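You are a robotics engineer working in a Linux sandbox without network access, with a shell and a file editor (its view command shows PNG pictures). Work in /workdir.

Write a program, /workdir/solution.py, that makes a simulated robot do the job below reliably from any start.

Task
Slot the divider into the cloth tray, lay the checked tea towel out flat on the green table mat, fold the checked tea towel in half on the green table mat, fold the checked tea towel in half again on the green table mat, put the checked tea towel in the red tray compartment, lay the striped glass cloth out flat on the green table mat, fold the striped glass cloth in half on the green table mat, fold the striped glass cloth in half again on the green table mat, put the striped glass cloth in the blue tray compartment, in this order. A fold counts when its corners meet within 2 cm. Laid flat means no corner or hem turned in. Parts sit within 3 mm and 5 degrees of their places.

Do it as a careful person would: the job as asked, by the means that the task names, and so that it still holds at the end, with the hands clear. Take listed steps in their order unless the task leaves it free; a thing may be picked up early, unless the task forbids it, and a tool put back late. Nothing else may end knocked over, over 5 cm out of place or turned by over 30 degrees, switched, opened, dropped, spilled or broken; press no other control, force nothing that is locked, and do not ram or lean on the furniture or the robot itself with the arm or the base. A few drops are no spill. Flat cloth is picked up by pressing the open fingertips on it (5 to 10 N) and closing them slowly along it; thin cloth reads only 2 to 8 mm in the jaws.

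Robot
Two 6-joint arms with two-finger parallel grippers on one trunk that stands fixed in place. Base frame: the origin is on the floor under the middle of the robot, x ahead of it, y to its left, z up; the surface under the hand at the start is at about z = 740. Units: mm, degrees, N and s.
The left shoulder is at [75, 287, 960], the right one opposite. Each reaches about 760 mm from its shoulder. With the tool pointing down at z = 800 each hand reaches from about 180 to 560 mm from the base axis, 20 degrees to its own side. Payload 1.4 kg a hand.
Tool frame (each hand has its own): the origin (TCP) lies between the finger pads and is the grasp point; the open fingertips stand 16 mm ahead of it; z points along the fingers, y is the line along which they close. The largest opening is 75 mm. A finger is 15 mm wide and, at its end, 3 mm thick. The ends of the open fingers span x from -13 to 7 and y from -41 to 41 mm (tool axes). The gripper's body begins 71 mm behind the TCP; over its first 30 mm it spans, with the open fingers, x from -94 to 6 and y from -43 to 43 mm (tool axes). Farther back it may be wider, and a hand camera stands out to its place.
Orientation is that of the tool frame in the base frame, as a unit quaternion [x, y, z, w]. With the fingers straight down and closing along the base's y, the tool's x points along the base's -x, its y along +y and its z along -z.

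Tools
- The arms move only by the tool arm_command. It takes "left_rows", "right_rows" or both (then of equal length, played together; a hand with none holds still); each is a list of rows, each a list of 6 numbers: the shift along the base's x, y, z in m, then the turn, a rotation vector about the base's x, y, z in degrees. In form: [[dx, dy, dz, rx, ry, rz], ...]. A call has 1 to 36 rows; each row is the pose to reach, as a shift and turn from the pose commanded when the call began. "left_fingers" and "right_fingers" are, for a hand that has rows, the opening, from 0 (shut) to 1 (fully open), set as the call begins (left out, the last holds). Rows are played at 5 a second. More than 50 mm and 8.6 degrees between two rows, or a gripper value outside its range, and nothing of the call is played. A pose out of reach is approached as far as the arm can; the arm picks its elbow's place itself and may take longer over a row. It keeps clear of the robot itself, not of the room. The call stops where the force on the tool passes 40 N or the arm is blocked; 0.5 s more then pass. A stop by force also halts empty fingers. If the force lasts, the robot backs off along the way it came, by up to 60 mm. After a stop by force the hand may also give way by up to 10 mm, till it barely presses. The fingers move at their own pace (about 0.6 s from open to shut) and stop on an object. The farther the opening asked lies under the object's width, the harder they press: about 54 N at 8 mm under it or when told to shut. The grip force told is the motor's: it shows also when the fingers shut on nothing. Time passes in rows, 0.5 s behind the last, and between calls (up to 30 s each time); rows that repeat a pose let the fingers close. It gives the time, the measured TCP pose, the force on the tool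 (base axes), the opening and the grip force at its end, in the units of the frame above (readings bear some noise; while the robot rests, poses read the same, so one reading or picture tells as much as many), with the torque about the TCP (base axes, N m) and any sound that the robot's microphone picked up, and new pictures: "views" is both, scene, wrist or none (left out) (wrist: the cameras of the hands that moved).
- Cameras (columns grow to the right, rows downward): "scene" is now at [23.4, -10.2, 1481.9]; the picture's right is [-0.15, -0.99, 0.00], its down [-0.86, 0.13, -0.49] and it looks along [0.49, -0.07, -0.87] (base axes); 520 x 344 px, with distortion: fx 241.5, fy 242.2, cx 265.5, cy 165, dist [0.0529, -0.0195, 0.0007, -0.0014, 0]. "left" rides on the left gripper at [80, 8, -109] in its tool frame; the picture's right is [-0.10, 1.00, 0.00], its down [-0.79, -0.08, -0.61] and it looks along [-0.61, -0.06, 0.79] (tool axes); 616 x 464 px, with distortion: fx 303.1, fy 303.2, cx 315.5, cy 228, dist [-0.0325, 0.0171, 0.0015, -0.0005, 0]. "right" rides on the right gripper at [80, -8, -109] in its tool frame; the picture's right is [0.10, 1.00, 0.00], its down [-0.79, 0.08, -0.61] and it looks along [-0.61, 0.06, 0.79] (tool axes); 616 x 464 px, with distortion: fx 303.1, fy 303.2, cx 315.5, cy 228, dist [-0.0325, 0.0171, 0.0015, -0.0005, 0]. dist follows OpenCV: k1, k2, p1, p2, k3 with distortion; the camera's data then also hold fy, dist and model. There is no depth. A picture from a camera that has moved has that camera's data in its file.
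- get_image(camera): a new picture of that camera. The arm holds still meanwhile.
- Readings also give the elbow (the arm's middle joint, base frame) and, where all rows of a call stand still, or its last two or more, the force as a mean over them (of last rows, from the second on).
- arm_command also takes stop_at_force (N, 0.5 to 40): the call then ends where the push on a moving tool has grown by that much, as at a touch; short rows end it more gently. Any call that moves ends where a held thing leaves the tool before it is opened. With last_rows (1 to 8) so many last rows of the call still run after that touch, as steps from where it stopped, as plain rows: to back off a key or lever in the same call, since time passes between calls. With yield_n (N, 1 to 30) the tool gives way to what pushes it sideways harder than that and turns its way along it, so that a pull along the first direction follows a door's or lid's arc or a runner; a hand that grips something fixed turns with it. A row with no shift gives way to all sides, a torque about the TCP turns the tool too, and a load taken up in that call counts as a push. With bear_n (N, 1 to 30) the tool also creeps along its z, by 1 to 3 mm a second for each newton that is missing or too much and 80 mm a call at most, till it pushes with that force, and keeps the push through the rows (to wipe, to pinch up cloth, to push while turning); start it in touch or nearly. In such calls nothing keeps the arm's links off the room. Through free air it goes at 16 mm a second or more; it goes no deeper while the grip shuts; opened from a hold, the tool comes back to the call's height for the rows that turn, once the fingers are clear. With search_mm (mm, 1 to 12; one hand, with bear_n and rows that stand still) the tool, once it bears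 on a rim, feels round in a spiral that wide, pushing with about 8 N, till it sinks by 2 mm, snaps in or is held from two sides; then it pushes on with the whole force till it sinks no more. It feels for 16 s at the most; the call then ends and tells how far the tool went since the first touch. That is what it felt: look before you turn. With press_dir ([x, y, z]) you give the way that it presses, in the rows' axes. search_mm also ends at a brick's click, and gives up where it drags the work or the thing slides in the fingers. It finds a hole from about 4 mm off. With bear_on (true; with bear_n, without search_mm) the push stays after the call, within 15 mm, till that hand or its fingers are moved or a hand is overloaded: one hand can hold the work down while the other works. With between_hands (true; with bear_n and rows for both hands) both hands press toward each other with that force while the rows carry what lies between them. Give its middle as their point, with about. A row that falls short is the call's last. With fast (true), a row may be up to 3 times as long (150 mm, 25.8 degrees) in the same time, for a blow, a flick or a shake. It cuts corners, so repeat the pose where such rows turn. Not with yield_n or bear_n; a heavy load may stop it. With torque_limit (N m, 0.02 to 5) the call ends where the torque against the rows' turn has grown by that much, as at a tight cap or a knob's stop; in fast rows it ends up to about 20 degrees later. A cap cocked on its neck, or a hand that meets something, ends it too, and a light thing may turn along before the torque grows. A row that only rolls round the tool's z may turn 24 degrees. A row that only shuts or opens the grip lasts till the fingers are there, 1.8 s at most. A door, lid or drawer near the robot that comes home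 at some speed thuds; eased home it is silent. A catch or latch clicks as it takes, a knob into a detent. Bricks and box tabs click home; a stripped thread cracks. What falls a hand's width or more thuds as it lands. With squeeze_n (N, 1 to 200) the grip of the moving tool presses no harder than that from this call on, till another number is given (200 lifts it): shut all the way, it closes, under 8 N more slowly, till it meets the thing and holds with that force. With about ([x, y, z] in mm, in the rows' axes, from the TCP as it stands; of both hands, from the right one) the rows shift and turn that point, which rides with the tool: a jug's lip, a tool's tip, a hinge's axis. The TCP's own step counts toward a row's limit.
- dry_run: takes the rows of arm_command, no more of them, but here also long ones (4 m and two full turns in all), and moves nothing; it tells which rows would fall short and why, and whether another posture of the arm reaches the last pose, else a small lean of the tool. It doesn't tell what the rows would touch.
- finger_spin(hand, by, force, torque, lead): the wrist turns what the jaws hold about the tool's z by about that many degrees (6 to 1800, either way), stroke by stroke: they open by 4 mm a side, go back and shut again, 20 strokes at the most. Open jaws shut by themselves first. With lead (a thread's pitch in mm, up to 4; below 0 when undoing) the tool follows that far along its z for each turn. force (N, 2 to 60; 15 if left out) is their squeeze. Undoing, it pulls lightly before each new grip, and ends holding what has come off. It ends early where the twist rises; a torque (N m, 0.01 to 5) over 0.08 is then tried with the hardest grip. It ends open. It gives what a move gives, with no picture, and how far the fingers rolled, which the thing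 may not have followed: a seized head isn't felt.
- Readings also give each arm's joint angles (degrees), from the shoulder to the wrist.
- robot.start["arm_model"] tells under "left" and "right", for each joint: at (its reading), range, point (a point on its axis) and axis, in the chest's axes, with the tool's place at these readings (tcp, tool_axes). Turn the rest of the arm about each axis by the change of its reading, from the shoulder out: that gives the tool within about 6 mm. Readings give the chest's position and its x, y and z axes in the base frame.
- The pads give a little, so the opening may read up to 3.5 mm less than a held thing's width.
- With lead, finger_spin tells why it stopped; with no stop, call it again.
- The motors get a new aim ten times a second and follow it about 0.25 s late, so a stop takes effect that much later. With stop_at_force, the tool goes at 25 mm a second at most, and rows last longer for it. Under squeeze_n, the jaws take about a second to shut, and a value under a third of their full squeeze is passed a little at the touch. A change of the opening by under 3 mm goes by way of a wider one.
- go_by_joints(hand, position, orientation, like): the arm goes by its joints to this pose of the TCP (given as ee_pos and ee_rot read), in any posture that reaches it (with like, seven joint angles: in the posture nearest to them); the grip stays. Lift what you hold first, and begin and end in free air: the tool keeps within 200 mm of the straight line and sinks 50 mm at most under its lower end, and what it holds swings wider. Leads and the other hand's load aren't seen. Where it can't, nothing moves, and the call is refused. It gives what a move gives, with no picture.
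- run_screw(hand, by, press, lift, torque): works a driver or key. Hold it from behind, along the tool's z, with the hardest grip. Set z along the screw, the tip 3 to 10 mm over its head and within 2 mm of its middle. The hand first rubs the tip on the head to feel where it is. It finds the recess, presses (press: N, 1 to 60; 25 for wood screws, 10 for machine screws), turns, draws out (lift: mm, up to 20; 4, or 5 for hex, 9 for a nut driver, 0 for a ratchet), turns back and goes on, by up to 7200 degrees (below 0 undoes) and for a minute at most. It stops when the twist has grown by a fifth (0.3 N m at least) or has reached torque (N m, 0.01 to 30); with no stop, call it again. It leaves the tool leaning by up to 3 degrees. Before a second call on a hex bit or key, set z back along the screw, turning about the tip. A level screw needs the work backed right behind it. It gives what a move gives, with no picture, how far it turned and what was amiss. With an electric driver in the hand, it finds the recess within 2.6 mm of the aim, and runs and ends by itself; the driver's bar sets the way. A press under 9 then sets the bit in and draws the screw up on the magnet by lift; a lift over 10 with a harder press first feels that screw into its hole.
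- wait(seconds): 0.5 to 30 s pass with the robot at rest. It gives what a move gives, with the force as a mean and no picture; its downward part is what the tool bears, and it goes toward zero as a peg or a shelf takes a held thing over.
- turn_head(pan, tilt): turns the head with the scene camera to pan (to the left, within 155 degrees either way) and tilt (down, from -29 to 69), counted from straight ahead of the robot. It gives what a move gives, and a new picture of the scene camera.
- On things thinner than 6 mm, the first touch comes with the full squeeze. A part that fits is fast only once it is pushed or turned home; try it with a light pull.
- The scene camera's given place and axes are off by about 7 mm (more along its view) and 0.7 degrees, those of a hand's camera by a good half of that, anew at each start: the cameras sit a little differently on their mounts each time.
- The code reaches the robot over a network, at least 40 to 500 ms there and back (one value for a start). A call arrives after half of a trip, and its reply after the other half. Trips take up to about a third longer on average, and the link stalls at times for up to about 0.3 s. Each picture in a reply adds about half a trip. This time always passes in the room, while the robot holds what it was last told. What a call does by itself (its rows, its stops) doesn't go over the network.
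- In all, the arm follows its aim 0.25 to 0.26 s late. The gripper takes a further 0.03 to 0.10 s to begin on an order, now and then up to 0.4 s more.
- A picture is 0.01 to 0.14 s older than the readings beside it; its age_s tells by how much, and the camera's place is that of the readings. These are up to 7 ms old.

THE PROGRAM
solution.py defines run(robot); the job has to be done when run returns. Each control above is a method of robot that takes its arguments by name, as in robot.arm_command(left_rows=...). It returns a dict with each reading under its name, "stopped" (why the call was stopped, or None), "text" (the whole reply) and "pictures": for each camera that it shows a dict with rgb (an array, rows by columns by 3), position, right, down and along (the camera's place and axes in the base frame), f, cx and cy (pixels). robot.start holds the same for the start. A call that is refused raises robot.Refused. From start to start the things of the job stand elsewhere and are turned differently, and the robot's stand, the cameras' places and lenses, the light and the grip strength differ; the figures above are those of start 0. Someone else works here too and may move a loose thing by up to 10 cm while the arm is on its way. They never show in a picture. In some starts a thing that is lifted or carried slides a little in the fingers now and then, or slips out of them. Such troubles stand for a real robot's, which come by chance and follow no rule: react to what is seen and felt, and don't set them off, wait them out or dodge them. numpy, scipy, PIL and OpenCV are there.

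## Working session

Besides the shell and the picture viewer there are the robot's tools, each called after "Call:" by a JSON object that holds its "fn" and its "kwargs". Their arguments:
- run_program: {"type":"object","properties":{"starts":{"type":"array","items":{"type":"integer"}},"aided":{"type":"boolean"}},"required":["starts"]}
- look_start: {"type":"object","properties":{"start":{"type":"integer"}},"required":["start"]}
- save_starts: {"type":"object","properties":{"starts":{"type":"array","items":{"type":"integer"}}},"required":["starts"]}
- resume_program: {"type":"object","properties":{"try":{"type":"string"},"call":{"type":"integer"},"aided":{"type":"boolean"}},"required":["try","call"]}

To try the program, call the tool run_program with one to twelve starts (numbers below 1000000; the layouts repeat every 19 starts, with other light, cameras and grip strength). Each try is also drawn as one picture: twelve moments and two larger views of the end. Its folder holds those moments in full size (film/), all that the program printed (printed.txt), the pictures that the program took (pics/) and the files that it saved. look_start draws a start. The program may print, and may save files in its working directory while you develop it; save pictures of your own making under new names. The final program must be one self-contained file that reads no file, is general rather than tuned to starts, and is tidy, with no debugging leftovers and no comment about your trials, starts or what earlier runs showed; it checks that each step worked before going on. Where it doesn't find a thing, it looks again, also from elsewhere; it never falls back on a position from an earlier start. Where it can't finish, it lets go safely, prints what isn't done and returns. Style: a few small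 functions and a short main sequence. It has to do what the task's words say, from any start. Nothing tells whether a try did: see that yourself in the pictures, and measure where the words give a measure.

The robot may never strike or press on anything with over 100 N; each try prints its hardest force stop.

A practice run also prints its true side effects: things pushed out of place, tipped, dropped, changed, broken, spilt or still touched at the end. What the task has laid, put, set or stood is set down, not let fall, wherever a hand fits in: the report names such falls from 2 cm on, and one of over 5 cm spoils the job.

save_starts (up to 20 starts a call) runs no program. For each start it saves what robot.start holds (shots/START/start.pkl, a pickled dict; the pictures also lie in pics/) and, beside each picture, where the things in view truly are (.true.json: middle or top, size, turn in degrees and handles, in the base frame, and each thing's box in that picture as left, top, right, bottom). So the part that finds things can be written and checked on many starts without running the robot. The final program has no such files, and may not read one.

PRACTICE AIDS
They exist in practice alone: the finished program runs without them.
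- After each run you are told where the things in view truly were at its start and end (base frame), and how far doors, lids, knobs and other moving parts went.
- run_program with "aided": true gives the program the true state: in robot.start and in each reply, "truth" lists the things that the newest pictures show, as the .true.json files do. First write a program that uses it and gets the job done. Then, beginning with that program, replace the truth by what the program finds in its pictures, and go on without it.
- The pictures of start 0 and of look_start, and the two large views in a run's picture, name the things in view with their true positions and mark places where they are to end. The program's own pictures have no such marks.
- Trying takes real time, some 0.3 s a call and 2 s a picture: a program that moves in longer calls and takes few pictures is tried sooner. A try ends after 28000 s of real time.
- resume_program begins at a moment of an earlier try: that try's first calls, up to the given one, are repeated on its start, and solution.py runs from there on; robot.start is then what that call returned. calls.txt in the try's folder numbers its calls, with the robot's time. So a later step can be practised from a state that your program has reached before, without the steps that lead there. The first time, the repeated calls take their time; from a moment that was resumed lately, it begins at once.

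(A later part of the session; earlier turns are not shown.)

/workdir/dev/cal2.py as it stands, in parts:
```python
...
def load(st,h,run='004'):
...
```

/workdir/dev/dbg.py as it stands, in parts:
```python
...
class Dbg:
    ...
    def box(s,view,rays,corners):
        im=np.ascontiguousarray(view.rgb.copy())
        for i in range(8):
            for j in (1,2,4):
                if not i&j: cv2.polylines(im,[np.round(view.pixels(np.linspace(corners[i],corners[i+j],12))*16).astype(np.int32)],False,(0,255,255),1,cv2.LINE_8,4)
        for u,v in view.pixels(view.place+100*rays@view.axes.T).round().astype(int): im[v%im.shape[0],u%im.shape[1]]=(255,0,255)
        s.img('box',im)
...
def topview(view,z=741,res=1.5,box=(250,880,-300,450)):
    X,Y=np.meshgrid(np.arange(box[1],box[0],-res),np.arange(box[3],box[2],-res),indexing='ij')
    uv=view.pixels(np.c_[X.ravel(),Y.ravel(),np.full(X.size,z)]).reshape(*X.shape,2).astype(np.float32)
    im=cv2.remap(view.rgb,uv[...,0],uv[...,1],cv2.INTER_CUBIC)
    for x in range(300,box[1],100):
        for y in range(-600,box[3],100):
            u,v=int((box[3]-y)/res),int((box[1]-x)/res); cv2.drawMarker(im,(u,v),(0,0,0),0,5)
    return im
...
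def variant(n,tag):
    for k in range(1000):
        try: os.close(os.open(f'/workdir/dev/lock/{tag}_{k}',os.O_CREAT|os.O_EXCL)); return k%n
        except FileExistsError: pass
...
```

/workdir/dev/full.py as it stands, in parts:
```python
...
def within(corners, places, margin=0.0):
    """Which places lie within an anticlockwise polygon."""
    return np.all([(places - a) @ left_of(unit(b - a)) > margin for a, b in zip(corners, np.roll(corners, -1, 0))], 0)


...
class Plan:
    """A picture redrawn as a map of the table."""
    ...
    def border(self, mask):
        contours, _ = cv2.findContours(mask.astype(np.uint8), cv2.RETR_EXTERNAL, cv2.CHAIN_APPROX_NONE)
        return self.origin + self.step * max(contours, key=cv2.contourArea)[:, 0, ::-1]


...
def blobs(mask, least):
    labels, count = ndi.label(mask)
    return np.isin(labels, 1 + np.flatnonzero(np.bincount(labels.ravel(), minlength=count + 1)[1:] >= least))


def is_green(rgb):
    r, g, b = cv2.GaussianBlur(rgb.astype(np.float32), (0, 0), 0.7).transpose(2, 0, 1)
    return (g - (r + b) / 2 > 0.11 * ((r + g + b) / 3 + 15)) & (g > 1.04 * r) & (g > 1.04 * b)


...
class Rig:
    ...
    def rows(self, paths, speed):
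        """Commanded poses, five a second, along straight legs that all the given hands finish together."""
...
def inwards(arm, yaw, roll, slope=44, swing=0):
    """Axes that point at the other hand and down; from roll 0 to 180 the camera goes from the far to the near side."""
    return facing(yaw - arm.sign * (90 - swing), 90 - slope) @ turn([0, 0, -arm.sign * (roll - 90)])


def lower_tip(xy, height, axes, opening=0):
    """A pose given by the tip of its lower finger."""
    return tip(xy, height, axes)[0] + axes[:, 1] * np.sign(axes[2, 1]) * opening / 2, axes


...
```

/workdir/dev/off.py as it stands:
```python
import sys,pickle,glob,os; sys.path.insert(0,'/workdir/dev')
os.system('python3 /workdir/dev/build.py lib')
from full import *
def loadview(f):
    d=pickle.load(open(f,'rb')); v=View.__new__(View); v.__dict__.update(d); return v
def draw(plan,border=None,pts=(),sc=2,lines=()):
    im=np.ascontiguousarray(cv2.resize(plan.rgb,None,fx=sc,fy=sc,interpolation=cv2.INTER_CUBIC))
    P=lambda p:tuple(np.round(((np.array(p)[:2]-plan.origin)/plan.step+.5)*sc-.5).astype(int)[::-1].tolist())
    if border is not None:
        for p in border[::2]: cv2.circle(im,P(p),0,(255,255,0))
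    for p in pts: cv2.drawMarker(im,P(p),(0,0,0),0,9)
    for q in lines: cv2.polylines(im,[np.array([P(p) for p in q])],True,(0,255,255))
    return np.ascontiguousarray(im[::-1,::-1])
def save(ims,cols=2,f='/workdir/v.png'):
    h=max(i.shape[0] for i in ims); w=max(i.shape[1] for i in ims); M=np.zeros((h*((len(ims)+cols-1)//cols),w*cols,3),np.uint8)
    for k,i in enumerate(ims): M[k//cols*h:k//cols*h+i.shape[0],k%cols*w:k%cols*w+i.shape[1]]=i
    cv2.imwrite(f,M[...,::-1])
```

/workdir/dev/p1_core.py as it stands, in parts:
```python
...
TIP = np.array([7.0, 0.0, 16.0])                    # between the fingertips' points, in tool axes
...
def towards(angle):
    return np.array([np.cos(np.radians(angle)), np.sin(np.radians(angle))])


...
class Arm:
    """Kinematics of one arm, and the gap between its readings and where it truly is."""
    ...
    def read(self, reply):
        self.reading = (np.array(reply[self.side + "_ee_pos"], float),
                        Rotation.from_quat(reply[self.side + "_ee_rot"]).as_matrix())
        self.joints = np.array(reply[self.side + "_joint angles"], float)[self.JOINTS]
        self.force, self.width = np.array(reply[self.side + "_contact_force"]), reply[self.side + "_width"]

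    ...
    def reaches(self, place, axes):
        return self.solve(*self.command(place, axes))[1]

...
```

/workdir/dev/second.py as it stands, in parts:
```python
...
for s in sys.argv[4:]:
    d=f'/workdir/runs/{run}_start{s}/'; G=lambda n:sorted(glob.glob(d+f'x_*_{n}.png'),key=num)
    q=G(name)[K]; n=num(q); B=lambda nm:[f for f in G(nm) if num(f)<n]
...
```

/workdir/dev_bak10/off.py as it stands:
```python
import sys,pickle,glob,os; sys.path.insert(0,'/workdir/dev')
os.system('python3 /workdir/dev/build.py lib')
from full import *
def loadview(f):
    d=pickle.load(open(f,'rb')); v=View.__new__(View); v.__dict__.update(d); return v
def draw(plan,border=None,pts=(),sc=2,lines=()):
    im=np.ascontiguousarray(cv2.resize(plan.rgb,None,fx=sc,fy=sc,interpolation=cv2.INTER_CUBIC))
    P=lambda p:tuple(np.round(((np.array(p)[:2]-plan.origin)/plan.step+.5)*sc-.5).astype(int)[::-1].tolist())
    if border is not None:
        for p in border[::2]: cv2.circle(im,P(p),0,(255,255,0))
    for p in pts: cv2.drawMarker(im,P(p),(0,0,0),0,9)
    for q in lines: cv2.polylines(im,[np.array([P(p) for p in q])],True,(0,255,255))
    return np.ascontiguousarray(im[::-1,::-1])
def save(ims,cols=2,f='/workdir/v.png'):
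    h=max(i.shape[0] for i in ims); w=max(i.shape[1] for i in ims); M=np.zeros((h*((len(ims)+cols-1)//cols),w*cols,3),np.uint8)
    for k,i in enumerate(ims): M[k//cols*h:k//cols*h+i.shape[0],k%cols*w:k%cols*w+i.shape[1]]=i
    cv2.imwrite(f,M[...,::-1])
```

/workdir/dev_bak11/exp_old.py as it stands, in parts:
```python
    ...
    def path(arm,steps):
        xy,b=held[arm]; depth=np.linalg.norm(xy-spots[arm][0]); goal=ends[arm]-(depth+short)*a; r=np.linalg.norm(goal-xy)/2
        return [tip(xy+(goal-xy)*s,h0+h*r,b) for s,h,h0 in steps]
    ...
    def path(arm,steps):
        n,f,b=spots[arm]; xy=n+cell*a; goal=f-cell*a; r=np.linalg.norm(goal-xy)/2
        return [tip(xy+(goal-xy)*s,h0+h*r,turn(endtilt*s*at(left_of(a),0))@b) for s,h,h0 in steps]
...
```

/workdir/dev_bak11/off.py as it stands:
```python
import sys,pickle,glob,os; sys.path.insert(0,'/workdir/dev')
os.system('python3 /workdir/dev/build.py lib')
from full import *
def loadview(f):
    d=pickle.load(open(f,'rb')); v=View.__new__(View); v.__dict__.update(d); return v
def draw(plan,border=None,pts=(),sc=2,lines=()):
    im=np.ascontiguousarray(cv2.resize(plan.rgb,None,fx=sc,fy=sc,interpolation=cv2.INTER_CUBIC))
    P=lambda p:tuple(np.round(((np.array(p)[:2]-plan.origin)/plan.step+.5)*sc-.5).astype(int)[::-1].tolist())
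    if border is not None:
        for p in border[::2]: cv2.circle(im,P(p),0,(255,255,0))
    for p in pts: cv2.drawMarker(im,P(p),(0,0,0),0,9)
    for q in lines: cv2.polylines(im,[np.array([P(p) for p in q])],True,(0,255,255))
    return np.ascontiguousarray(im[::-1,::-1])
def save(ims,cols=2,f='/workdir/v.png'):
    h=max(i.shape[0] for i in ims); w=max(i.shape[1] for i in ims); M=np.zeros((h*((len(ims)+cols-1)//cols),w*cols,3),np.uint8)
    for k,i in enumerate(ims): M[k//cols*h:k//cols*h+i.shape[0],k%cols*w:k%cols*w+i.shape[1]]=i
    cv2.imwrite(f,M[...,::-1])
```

View /workdir/v.png

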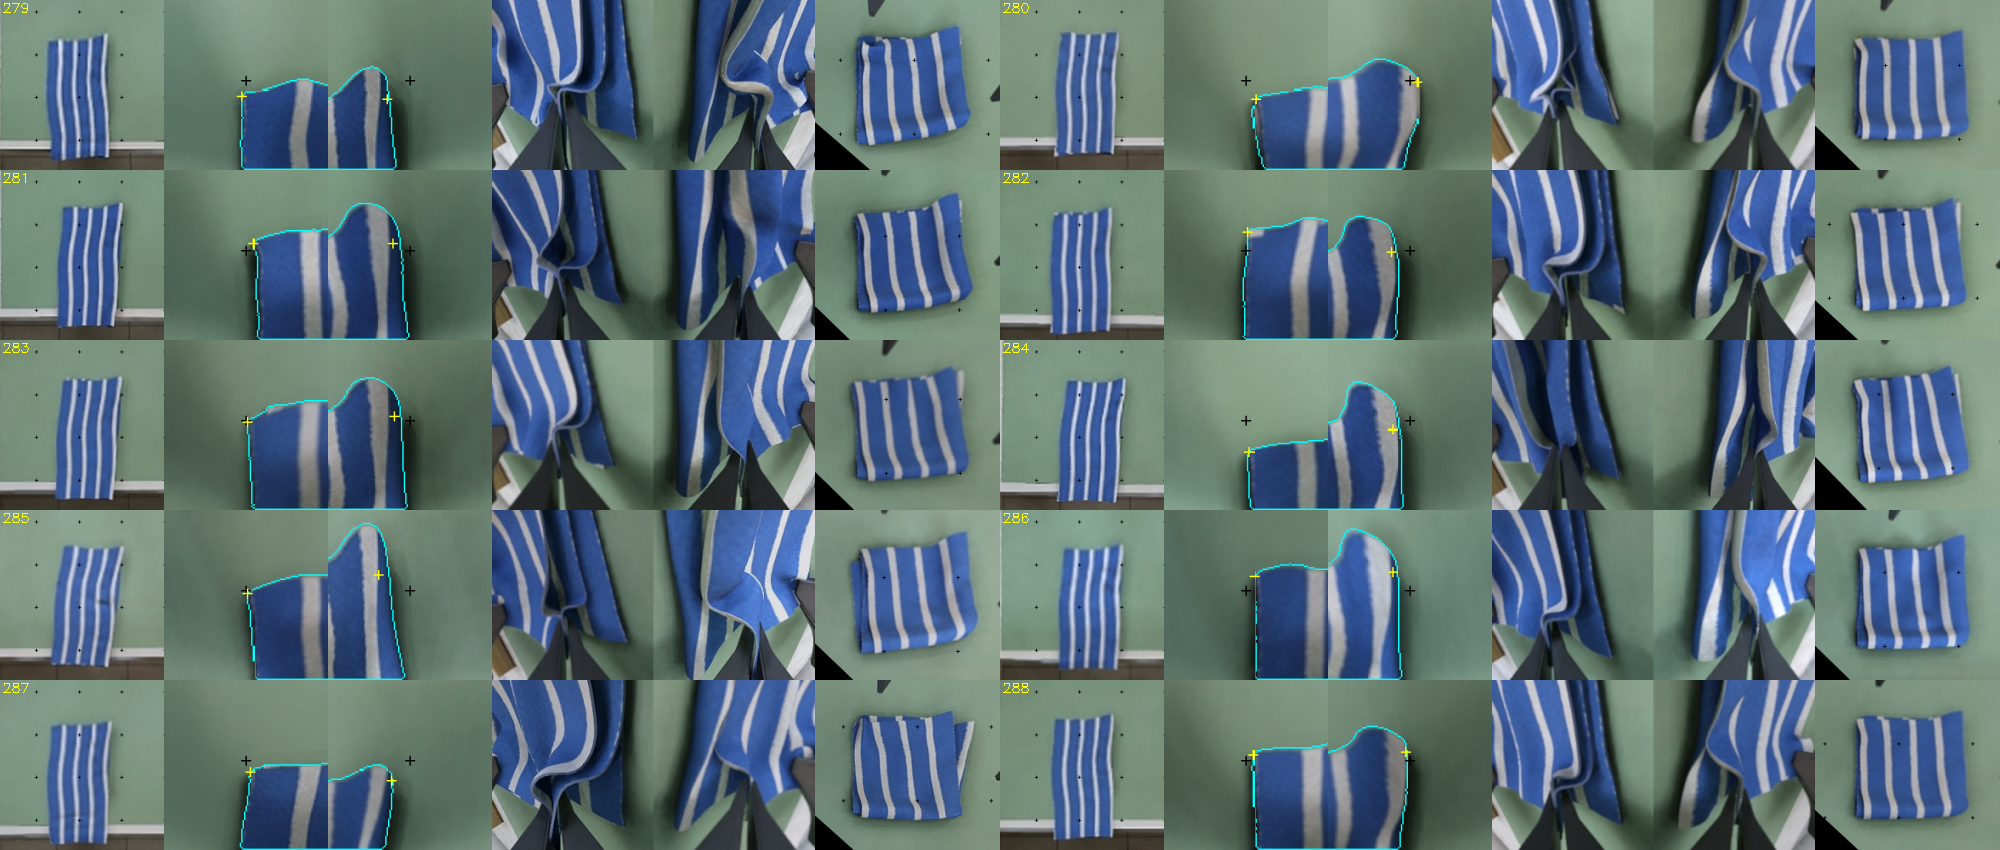

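```bash
cd /workdir && cat > dev/scv.py <<'E'
import glob,cv2,numpy as np,sys,re
# scv.py RUN start:k ... head view of the jut | left | right wrist of the k-th scoop
sys.path.insert(0,'/workdir/dev')
from off import *
from dbg import topview
run=sys.argv[1]; num=lambda f:int(f.split('/')[-1].split('_')[1]); rows=[]
for a in sys.argv[2:]:
    s,k=a.split(':'); d=f'/workdir/runs/{run}_start{s}/'; f=sorted(glob.glob(d+'x_*_scoop.png'),key=num)[int(k)]; n=num(f)
    L=[(int(l[1:].split()[0]),l) for l in open(d+'log.txt') if re.match(r'\[\d+ ',l)]
    J=[(m,l) for m,l in L if '] JUT ' in l and m<n][-2:]; w=next(l for m,l in L if 'SCOOP' in l and m>=n).split('SCOOP')[1].strip()
    sp=[np.array(re.findall(r'\[([-\d. ]+)\]',l)[0].split(),float) for _,l in J]; c=np.mean(sp,0).astype(int); h=int(sp[0][1]-c[1])+50
    t=topview(loadview(d+f'v_{J[0][0]:03d}_scene.pkl'),743,h/110,(c[0]-50,c[0]+150,c[1]-h,c[1]+h))[...,::-1].copy()
    for p in sp: cv2.drawMarker(t,(int((c[1]+h-p[1])*110/h),int((c[0]+150-p[0])*110/h)),(0,255,255),0,7)
    t=np.pad(t,((max(0,200-len(t)),0),(0,0),(0,0)))[-200:,:220]
    im=cv2.imread(f); im=np.hstack([t,im[:200],im[200:]]); cv2.putText(im,a+' '+w+' J'+' '.join(l.split()[3][:2] for _,l in J),(2,12),0,.45,(0,255,255),1); rows.append(im)
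while len(rows)%3: rows.append(rows[0]*0)
cv2.imwrite('/workdir/v.png',np.vstack([np.hstack(rows[i:i+3]) for i in range(0,len(rows),3)]))
E
python3 dev/scv.py 090 279:4 279:5 285:3 287:3 287:4 288:3 282:3 284:3 280:5 279:1 280:1 289:1 282:1 287:1 281:1
```

```text
(no output)
```

View /workdir/v.png

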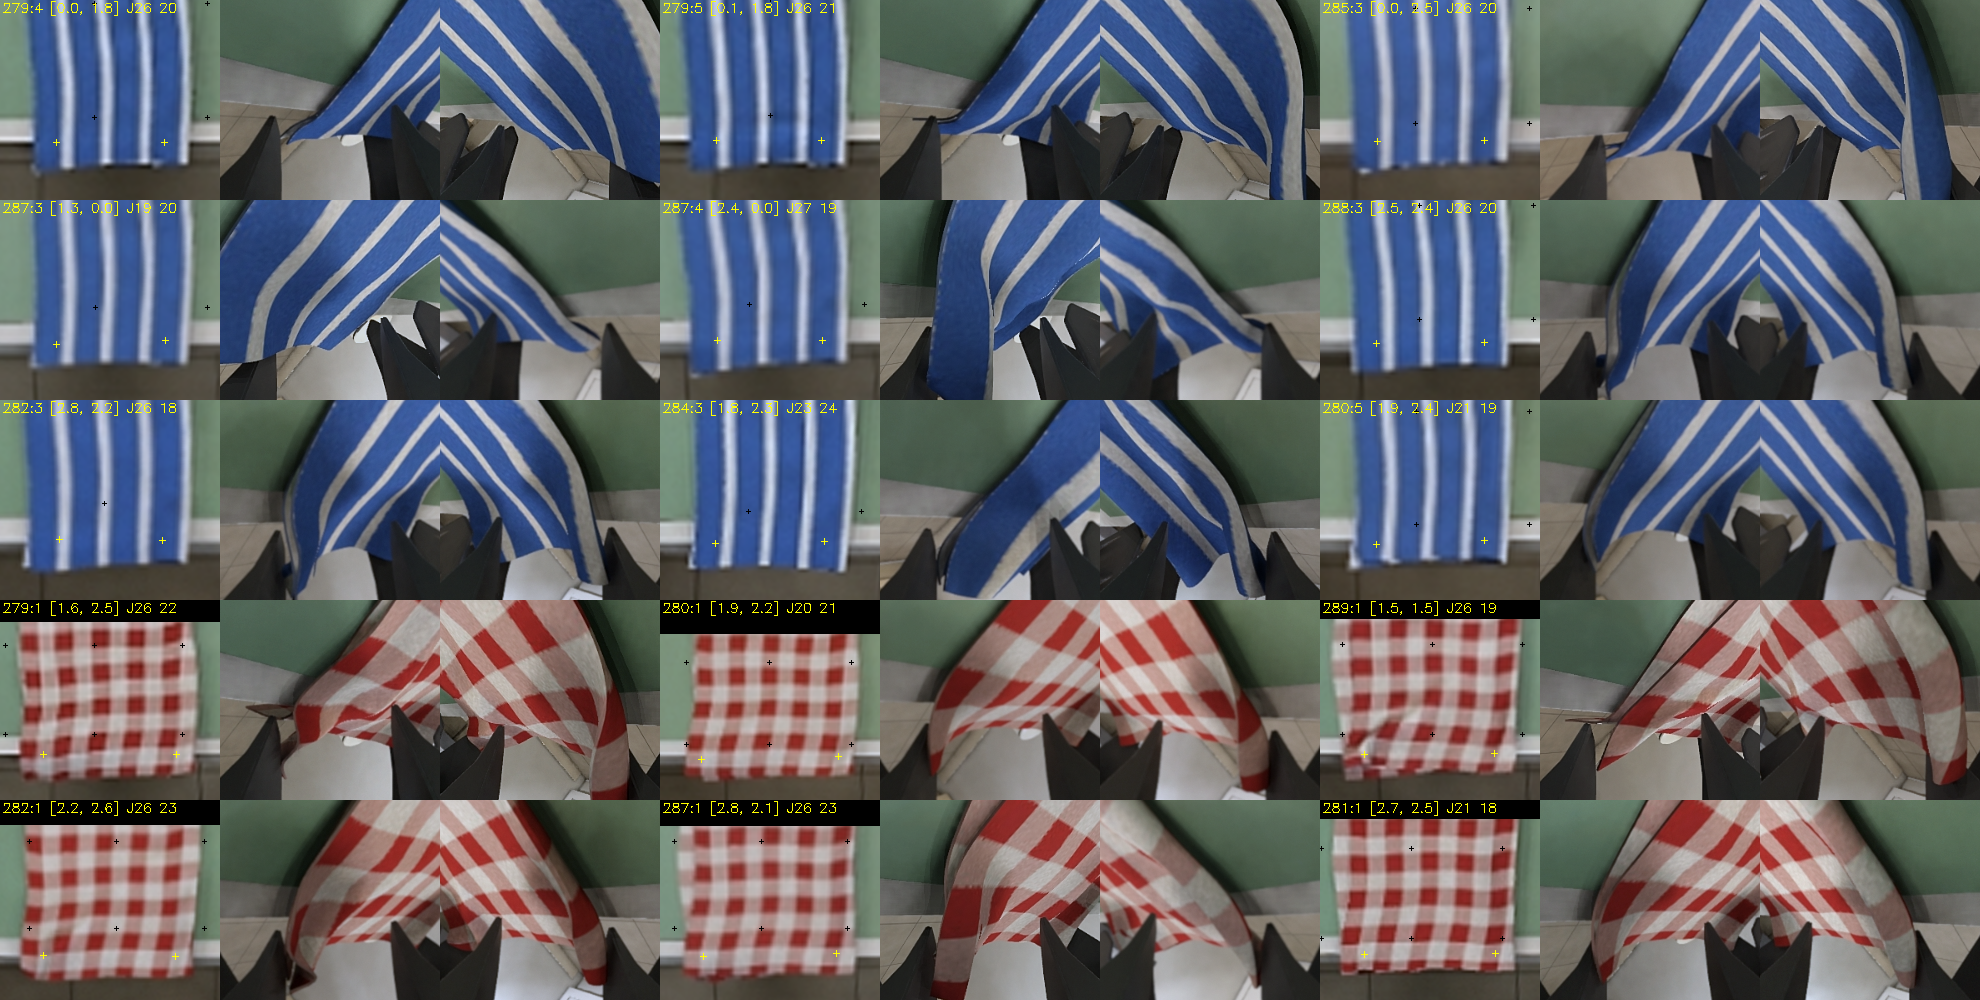

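```bash
cd /workdir && cat > dev/scv2.py <<'E'
import glob,cv2,numpy as np,sys,re
sys.path.insert(0,'/workdir/dev')
from off import *
from dbg import topview
run=sys.argv[1]; num=lambda f:int(f.split('/')[-1].split('_')[1]); rows=[]
for a in sys.argv[2:]:
    s,k=a.split(':'); d=f'/workdir/runs/{run}_start{s}/'; f=sorted(glob.glob(d+'x_*_scoop.png'),key=num)[int(k)]; n=num(f)
    L=[(int(l[1:].split()[0]),l) for l in open(d+'log.txt') if re.match(r'\[\d+ ',l)]
    J=[(m,l) for m,l in L if '] JUT ' in l and m<n][-2:]; w=next(l for m,l in L if 'SCOOP' in l and m>=n).split('SCOOP')[1].strip()
    sp=[np.array(re.findall(r'\[([-\d. ]+)\]',l)[0].split(),float) for _,l in J]; c=np.mean(sp,0).astype(int); h=int(sp[0][1]-c[1])+50; r=h/110; box=(c[0]-40,c[0]+170,c[1]-h,c[1]+h)
    v=loadview(d+f'v_{J[0][0]:03d}_scene.pkl'); p=Plan(v); m=~is_green(p.rgb)&within(v.mat,p.places,4); b=p.border(blobs(m,2000))
    ims=[]
    for vv in [v]+[loadview([g for g in sorted(glob.glob(d+f'v_*_{x}.pkl'),key=num) if num(g)<n][-1]) for x in('left','right')]:
        t=topview(vv,743,r,box)[...,::-1].copy()
        for q in sp: cv2.drawMarker(t,(int((box[3]-q[1])/r),int((box[1]-q[0])/r)),(0,255,255),0,7)
        for q in b[::2]: cv2.circle(t,(int((box[3]-q[1])/r),int((box[1]-q[0])/r)),0,(0,255,255))
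        ims.append(np.pad(t,((max(0,200-len(t)),0),(0,0),(0,0)))[-200:,:220])
    im=np.hstack(ims); cv2.putText(im,a+' '+w,(2,12),0,.45,(0,255,255),1); rows.append(im)
    print(a,*[re.sub(' +',' ',l.split('SP')[1].strip()) for m,l in L if '] SP' in l and J[0][0]<m<=n][1:4])
while len(rows)%3: rows.append(rows[0]*0)
cv2.imwrite('/workdir/v.png',np.vstack([np.hstack(rows[i:i+3]) for i in range(0,len(rows),3)]))
E
python3 dev/scv2.py 090 279:4 279:5 285:3 287:3 287:4 288:3 279:1 289:1 287:1 280:0 287:0 282:0
```

```text
279:4 [ -3.9 3. -34. 72. ] [ -4.7 -5.2 -34.9 72.9] [ -2.9 1.3 -14.6 61.9] [ -3.8 -3.1 -14.4 61.7] [-2. -0.2 -2.4 51.9] [-1.3 -0.9 -2.6 51.9]
279:5 [ -3.5 3.3 -34.3 71.7] [ -5.5 -4.6 -35. 72. ] [ -2.9 1.3 -15.3 62. ] [ -3.3 -1.4 -15.2 62.6] [-1.8 -0.6 -3.3 51.8] [-1.8 0.1 -3. 52.5]
285:3 [ -0.4 1.6 -33.1 72.2] [ -5.1 -2.7 -35.2 71.8] [ -2.3 0.1 -14.1 62.2] [ -3.1 -0.5 -14.4 61.7] [-0.4 -2.3 -3.1 52.2] [-1.9 2. -2.1 51.6]
287:3 [ -4.3 3.5 -33.5 72.4] [ -1.9 -2.6 -31.5 71.7] [ -3.6 1.5 -13.9 62.3] [ -3.6 -1.4 -14.7 61.6] [-1.9 -0.1 -2.2 52.6] [-1.5 0.7 -1.8 51.5]
287:4 [ -3.8 3.8 -33.4 71.7] [ -0.6 -1. -31.4 71.5] [ -3.4 1.5 -14.1 61.6] [ -4.1 -0.8 -14.7 61.8] [-1.3 -0.6 -1.3 51.5] [-2.4 -0.5 -2.1 51.5]
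288:3 [ -3.9 5. -34.7 71.9] [ -4.3 -4.4 -35.5 72.1] [ -3.2 2.4 -15.2 61.6] [ -3.6 -2.4 -15.6 62.2] [-1.9 0.2 -2.6 51.9] [-1.7 -0.3 -2.9 52.1]
279:1 [ -3.5 3.7 -34.4 72.1] [ -5. -3.8 -34. 72.1] [ -4.4 1.7 -15.5 62.1] [ -4. -2.1 -15. 62. ] [-2.4 0.5 -2.1 52.1] [-2.6 1.1 -1.6 51.6]
289:1 [ -2.5 2.6 -33.8 72.3] [ -4.5 -4. -34. 72.2] [ -4.2 1.6 -14.2 62.3] [ -3. -0.3 -13.7 62.4] [-2.8 -0.7 -1.6 52.1] [-2.9 1.4 -2.7 52. ]
287:1 [ -4.8 4.5 -34.8 71.7] [ -0.8 -2.4 -32.1 72.1] [ -3.2 1.6 -14.8 61.9] [ -3.4 -2. -14.3 62.1] [-2.1 0.2 -2.9 51.9] [-1.6 -0.3 -2.1 52.3]
280:0 [ -4.3 3.3 -34.5 72.2] [ -4.4 -4. -34.4 71.9] [ -2.6 1.9 -15.1 62.5] [ -3.5 -2.3 -14.3 62.2] [-2.1 -0.4 -2.4 52.5] [-2. -1.3 -2.1 52. ]
287:0 [ -4. 4.4 -34. 72.1] [ -4.7 -3.8 -34.1 71.6] [ -2.9 1.1 -14.5 61.8] [ -4.4 -1.4 -13.8 61.6] [-2.5 -0.8 -2. 51.8] [-2.6 0.6 -1.6 51.5]
282:0 [ -4.5 5.4 -33.7 72.1] [ -3.2 -4.2 -33.1 71.4] [ -2.7 3.3 -14.5 62.2] [ -3.2 -3.4 -14.3 61.7] [-2.4 1.3 -2.9 52.1] [-2.7 0.3 -2.2 51.6]
```

View /workdir/v.png

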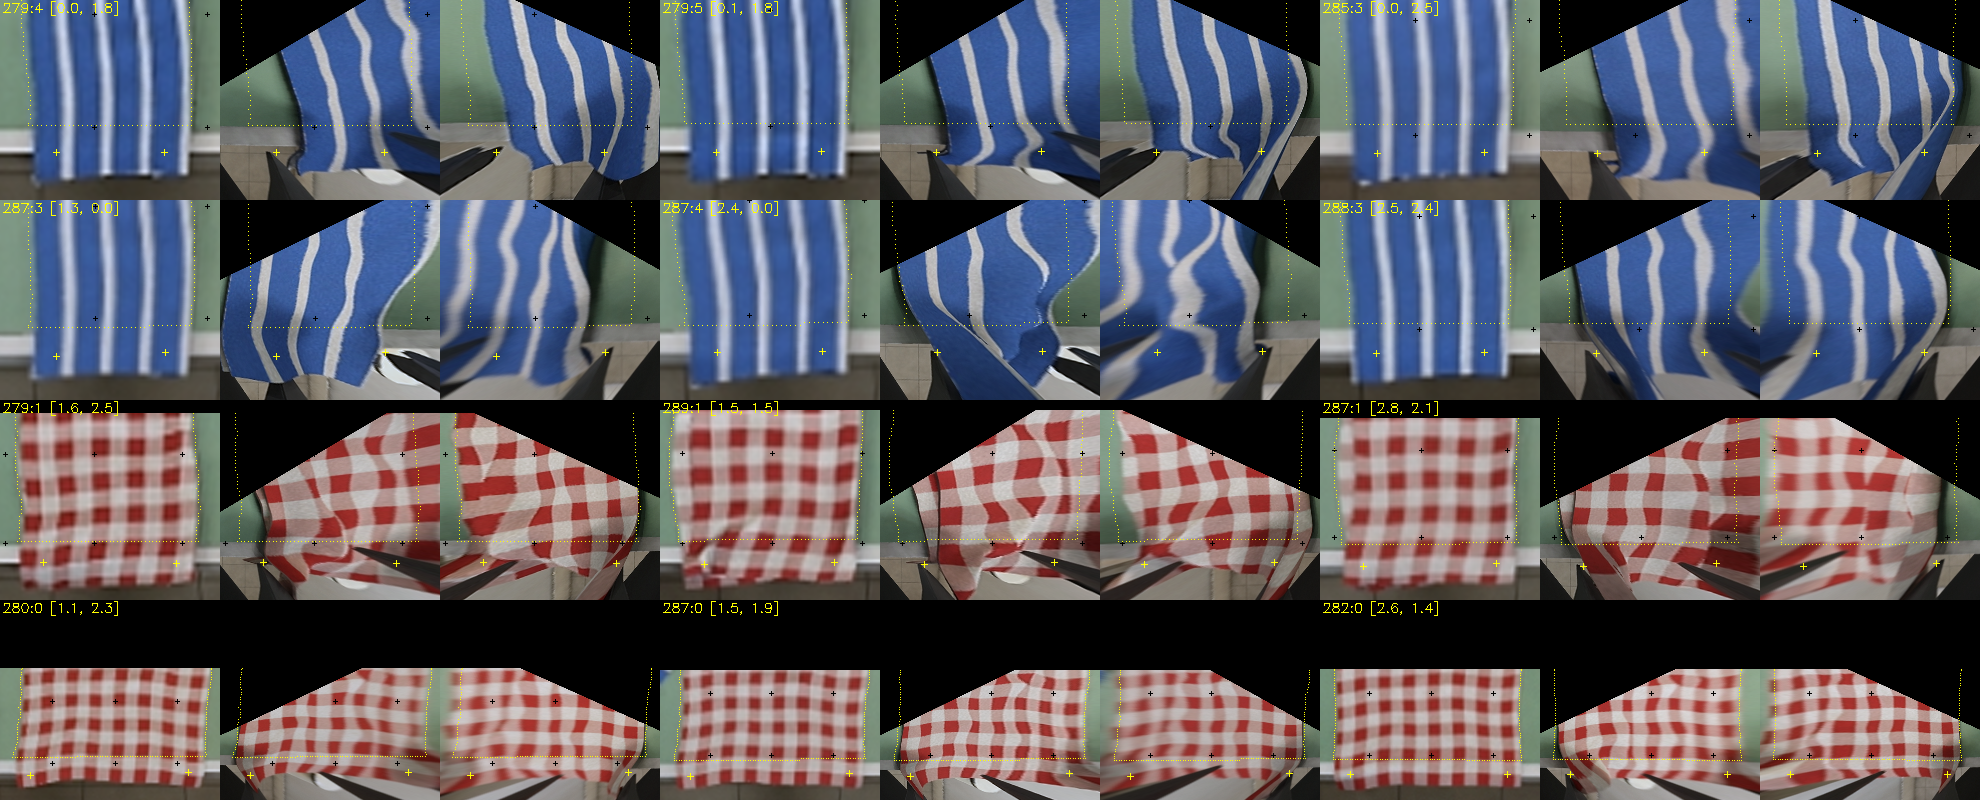

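```bash
cd /workdir && grep -n "^TIP" dev/p1_core.py; python3 - <<'E'
import sys,re; sys.path.insert(0,'/workdir/dev')
from off import *
np.set_printoptions(precision=0,suppress=True)
for s in range(278,290):
    d=f'/workdir/runs/090_start{s}/'; st=pickle.load(open(d+'m_cal.pkl','rb')); yaw=st['rig']['edge'][1]
    A=[Arm.__new__(Arm) for _ in 'lr']
    for a,x in zip(A,st['arms']): a.__dict__.update(x)
    L=open(d+'log.txt').read().split('\n'); J=[l for l in L if '] JUT ' in l]; G=[l for l in L if 'GRIP' in l]; W=[l for l in L if 'SCOOP' in l]; SP=[l for l in L if '] SP' in l]
    for k,w in enumerate(W):
        out=[]
        for i,a in enumerate(A):
            l=J[2*k+i]; sp=np.array(re.findall(r'\[([-\d. ]+)\]',l)[0].split(),float); g=eval(G[2*k+i].split(a.side)[1]); jut=float(l.split()[3])
            xy=sp-4*towards(yaw)+a.sign*20*towards(yaw+90)
            for more in range(0,20,2):
                p=lower_tip(xy,-35,inwards(a,yaw,g[0],swing=g[1]+more),72)
                if a.reaches(*p): break
            ax=p[1]; up=p[0]+ax@TIP+ax[:,1]*np.sign(ax[2,1])*36
            e=np.array(re.findall(r'\[([-\d. ]+)\]',SP[7*k+1])[i].split(),float)
            out.append(f'y{sp[1]:.0f} g{g[0]} sw{g[1]+more} up{(up[:2]-sp)@towards(yaw):.0f},{up[2]-741:.0f} J{jut:.0f} gap {-(up[:2]-sp)@towards(yaw)-jut-e[0]-4:.0f}')
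        if abs(sp[1])<110 or s in(280,282,287,289): print(s,k,w.split('SCOOP')[1],' | '.join(out))
E
```

```text
13:TIP = np.array([7.0, 0.0, 16.0])                    # between the fingertips' points, in tool axes
14:TIP_EDGES = np.array([[7.2, -39, 16], [7.2, 39, 16]])  # what a hand camera sees as the open fingers' points
278 1  [2.8, 2.5] y62 g46 sw0 up48,1 J25 gap -73 | y-91 g40 sw0 up42,5 J19 gap -61
279 1  [1.6, 2.5] y57 g46 sw0 up48,1 J26 gap -75 | y-93 g40 sw0 up42,5 J22 gap -63
279 2  [1.9, 2.3] y66 g46 sw0 up48,1 J27 gap -76 | y-89 g40 sw0 up42,5 J23 gap -65
279 3  [1.5, 1.9] y121 g46 sw0 up48,1 J22 gap -69 | y-108 g40 sw0 up42,5 J20 gap -62
279 4  [0.0, 1.8] y34 g46 sw0 up48,1 J26 gap -74 | y-62 g40 sw0 up42,5 J21 gap -63
279 5  [0.1, 1.8] y46 g46 sw0 up48,1 J26 gap -75 | y-44 g40 sw0 up42,5 J21 gap -62
279 6  [2.8, 2.1] y40 g46 sw0 up48,1 J26 gap -74 | y-48 g40 sw0 up42,5 J20 gap -61
280 0  [1.1, 2.3] y135 g40 sw2 up44,5 J18 gap -61 | y-118 g40 sw0 up42,5 J23 gap -65
280 1  [1.9, 2.2] y82 g40 sw0 up42,5 J21 gap -62 | y-84 g40 sw0 up42,5 J21 gap -64
280 2  [2.1, 2.4] y68 g40 sw0 up42,5 J25 gap -67 | y-77 g40 sw0 up42,5 J24 gap -65
280 3  [2.1, 2.8] y67 g40 sw0 up42,5 J26 gap -68 | y-79 g40 sw0 up42,5 J24 gap -66
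280 4  [1.7, 1.8] y123 g40 sw0 up42,5 J23 gap -65 | y-100 g40 sw0 up42,5 J22 gap -64
280 5  [1.9, 2.4] y35 g40 sw0 up42,5 J21 gap -63 | y-60 g40 sw0 up42,5 J19 gap -63
281 1  [2.7, 2.5] y52 g40 sw0 up42,5 J22 gap -64 | y-93 g40 sw0 up42,5 J19 gap -61
281 3  [2.3, 2.8] y30 g40 sw0 up42,5 J23 gap -64 | y-61 g40 sw0 up42,5 J21 gap -63
282 0  [2.6, 1.4] y129 g40 sw0 up42,5 J23 gap -65 | y-123 g40 sw2 up44,5 J19 gap -64
282 1  [2.2, 2.6] y84 g40 sw0 up42,5 J27 gap -69 | y-68 g40 sw0 up42,5 J23 gap -62
282 2  [1.8, 1.7] y123 g40 sw0 up42,5 J22 gap -63 | y-103 g40 sw0 up42,5 J21 gap -62
282 3  [2.8, 2.2] y38 g40 sw0 up42,5 J26 gap -68 | y-50 g40 sw0 up42,5 J19 gap -60
283 1  [2.4, 2.5] y57 g40 sw0 up42,5 J26 gap -68 | y-95 g40 sw0 up42,5 J25 gap -67
283 2  [1.5, 1.8] y118 g40 sw0 up42,5 J21 gap -63 | y-105 g40 sw0 up42,5 J22 gap -64
283 3  [2.5, 2.4] y34 g40 sw0 up42,5 J23 gap -65 | y-58 g40 sw0 up42,5 J24 gap -66
284 1  [2.2, 2.5] y53 g46 sw0 up48,1 J24 gap -71 | y-102 g46 sw0 up48,1 J22 gap -70
284 3  [1.8, 2.3] y29 g52 sw-5 up50,-3 J24 gap -76 | y-67 g46 sw0 up48,1 J24 gap -72
285 1  [2.0, 2.3] y65 g40 sw0 up42,5 J22 gap -67 | y-88 g40 sw0 up42,5 J24 gap -66
285 2  [1.9, 2.0] y120 g40 sw0 up42,5 J21 gap -66 | y-108 g46 sw0 up48,1 J23 gap -71
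285 3  [0.0, 2.5] y33 g40 sw0 up42,5 J26 gap -72 | y-61 g40 sw0 up42,5 J20 gap -61
285 4  [2.5, 2.1] y40 g40 sw0 up42,5 J19 gap -62 | y-49 g40 sw0 up42,5 J24 gap -65
286 1  [2.7, 2.7] y54 g40 sw0 up42,5 J27 gap -70 | y-100 g40 sw0 up42,5 J18 gap -61
286 3  [2.4, 2.5] y25 g40 sw0 up42,5 J25 gap -68 | y-69 g40 sw0 up42,5 J26 gap -67
287 0  [1.5, 1.9] y132 g40 sw0 up42,5 J19 gap -61 | y-126 g46 sw0 up48,1 J22 gap -70
287 1  [2.8, 2.1] y67 g40 sw0 up42,5 J26 gap -68 | y-87 g52 sw-5 up50,-3 J23 gap -76
287 2  [1.5, 1.7] y119 g40 sw0 up42,5 J19 gap -61 | y-108 g46 sw0 up48,1 J21 gap -69
287 3  [1.3, 0.0] y35 g40 sw0 up42,5 J20 gap -62 | y-63 g52 sw-5 up50,-3 J21 gap -73
287 4  [2.4, 0.0] y27 g40 sw0 up42,5 J27 gap -70 | y-63 g52 sw-5 up50,-3 J20 gap -73
287 5  [2.4, 2.4] y40 g40 sw0 up42,5 J25 gap -67 | y-44 g52 sw-5 up50,-3 J25 gap -77
288 1  [3.0, 2.6] y55 g40 sw0 up42,5 J26 gap -68 | y-89 g40 sw0 up42,5 J20 gap -62
288 2  [2.0, 1.6] y118 g40 sw0 up42,5 J23 gap -65 | y-104 g40 sw0 up42,5 J19 gap -61
288 3  [2.5, 2.4] y38 g40 sw0 up42,5 J26 gap -68 | y-57 g40 sw0 up42,5 J21 gap -63
289 0  [1.8, 1.8] y147 g46 sw0 up48,1 J20 gap -69 | y-111 g40 sw2 up44,5 J20 gap -65
289 1  [1.5, 1.5] y75 g46 sw0 up48,1 J26 gap -76 | y-69 g40 sw0 up42,5 J20 gap -62
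289 2  [1.5, 2.5] y79 g46 sw0 up48,1 J24 gap -73 | y-68 g40 sw0 up42,5 J22 gap -63
```

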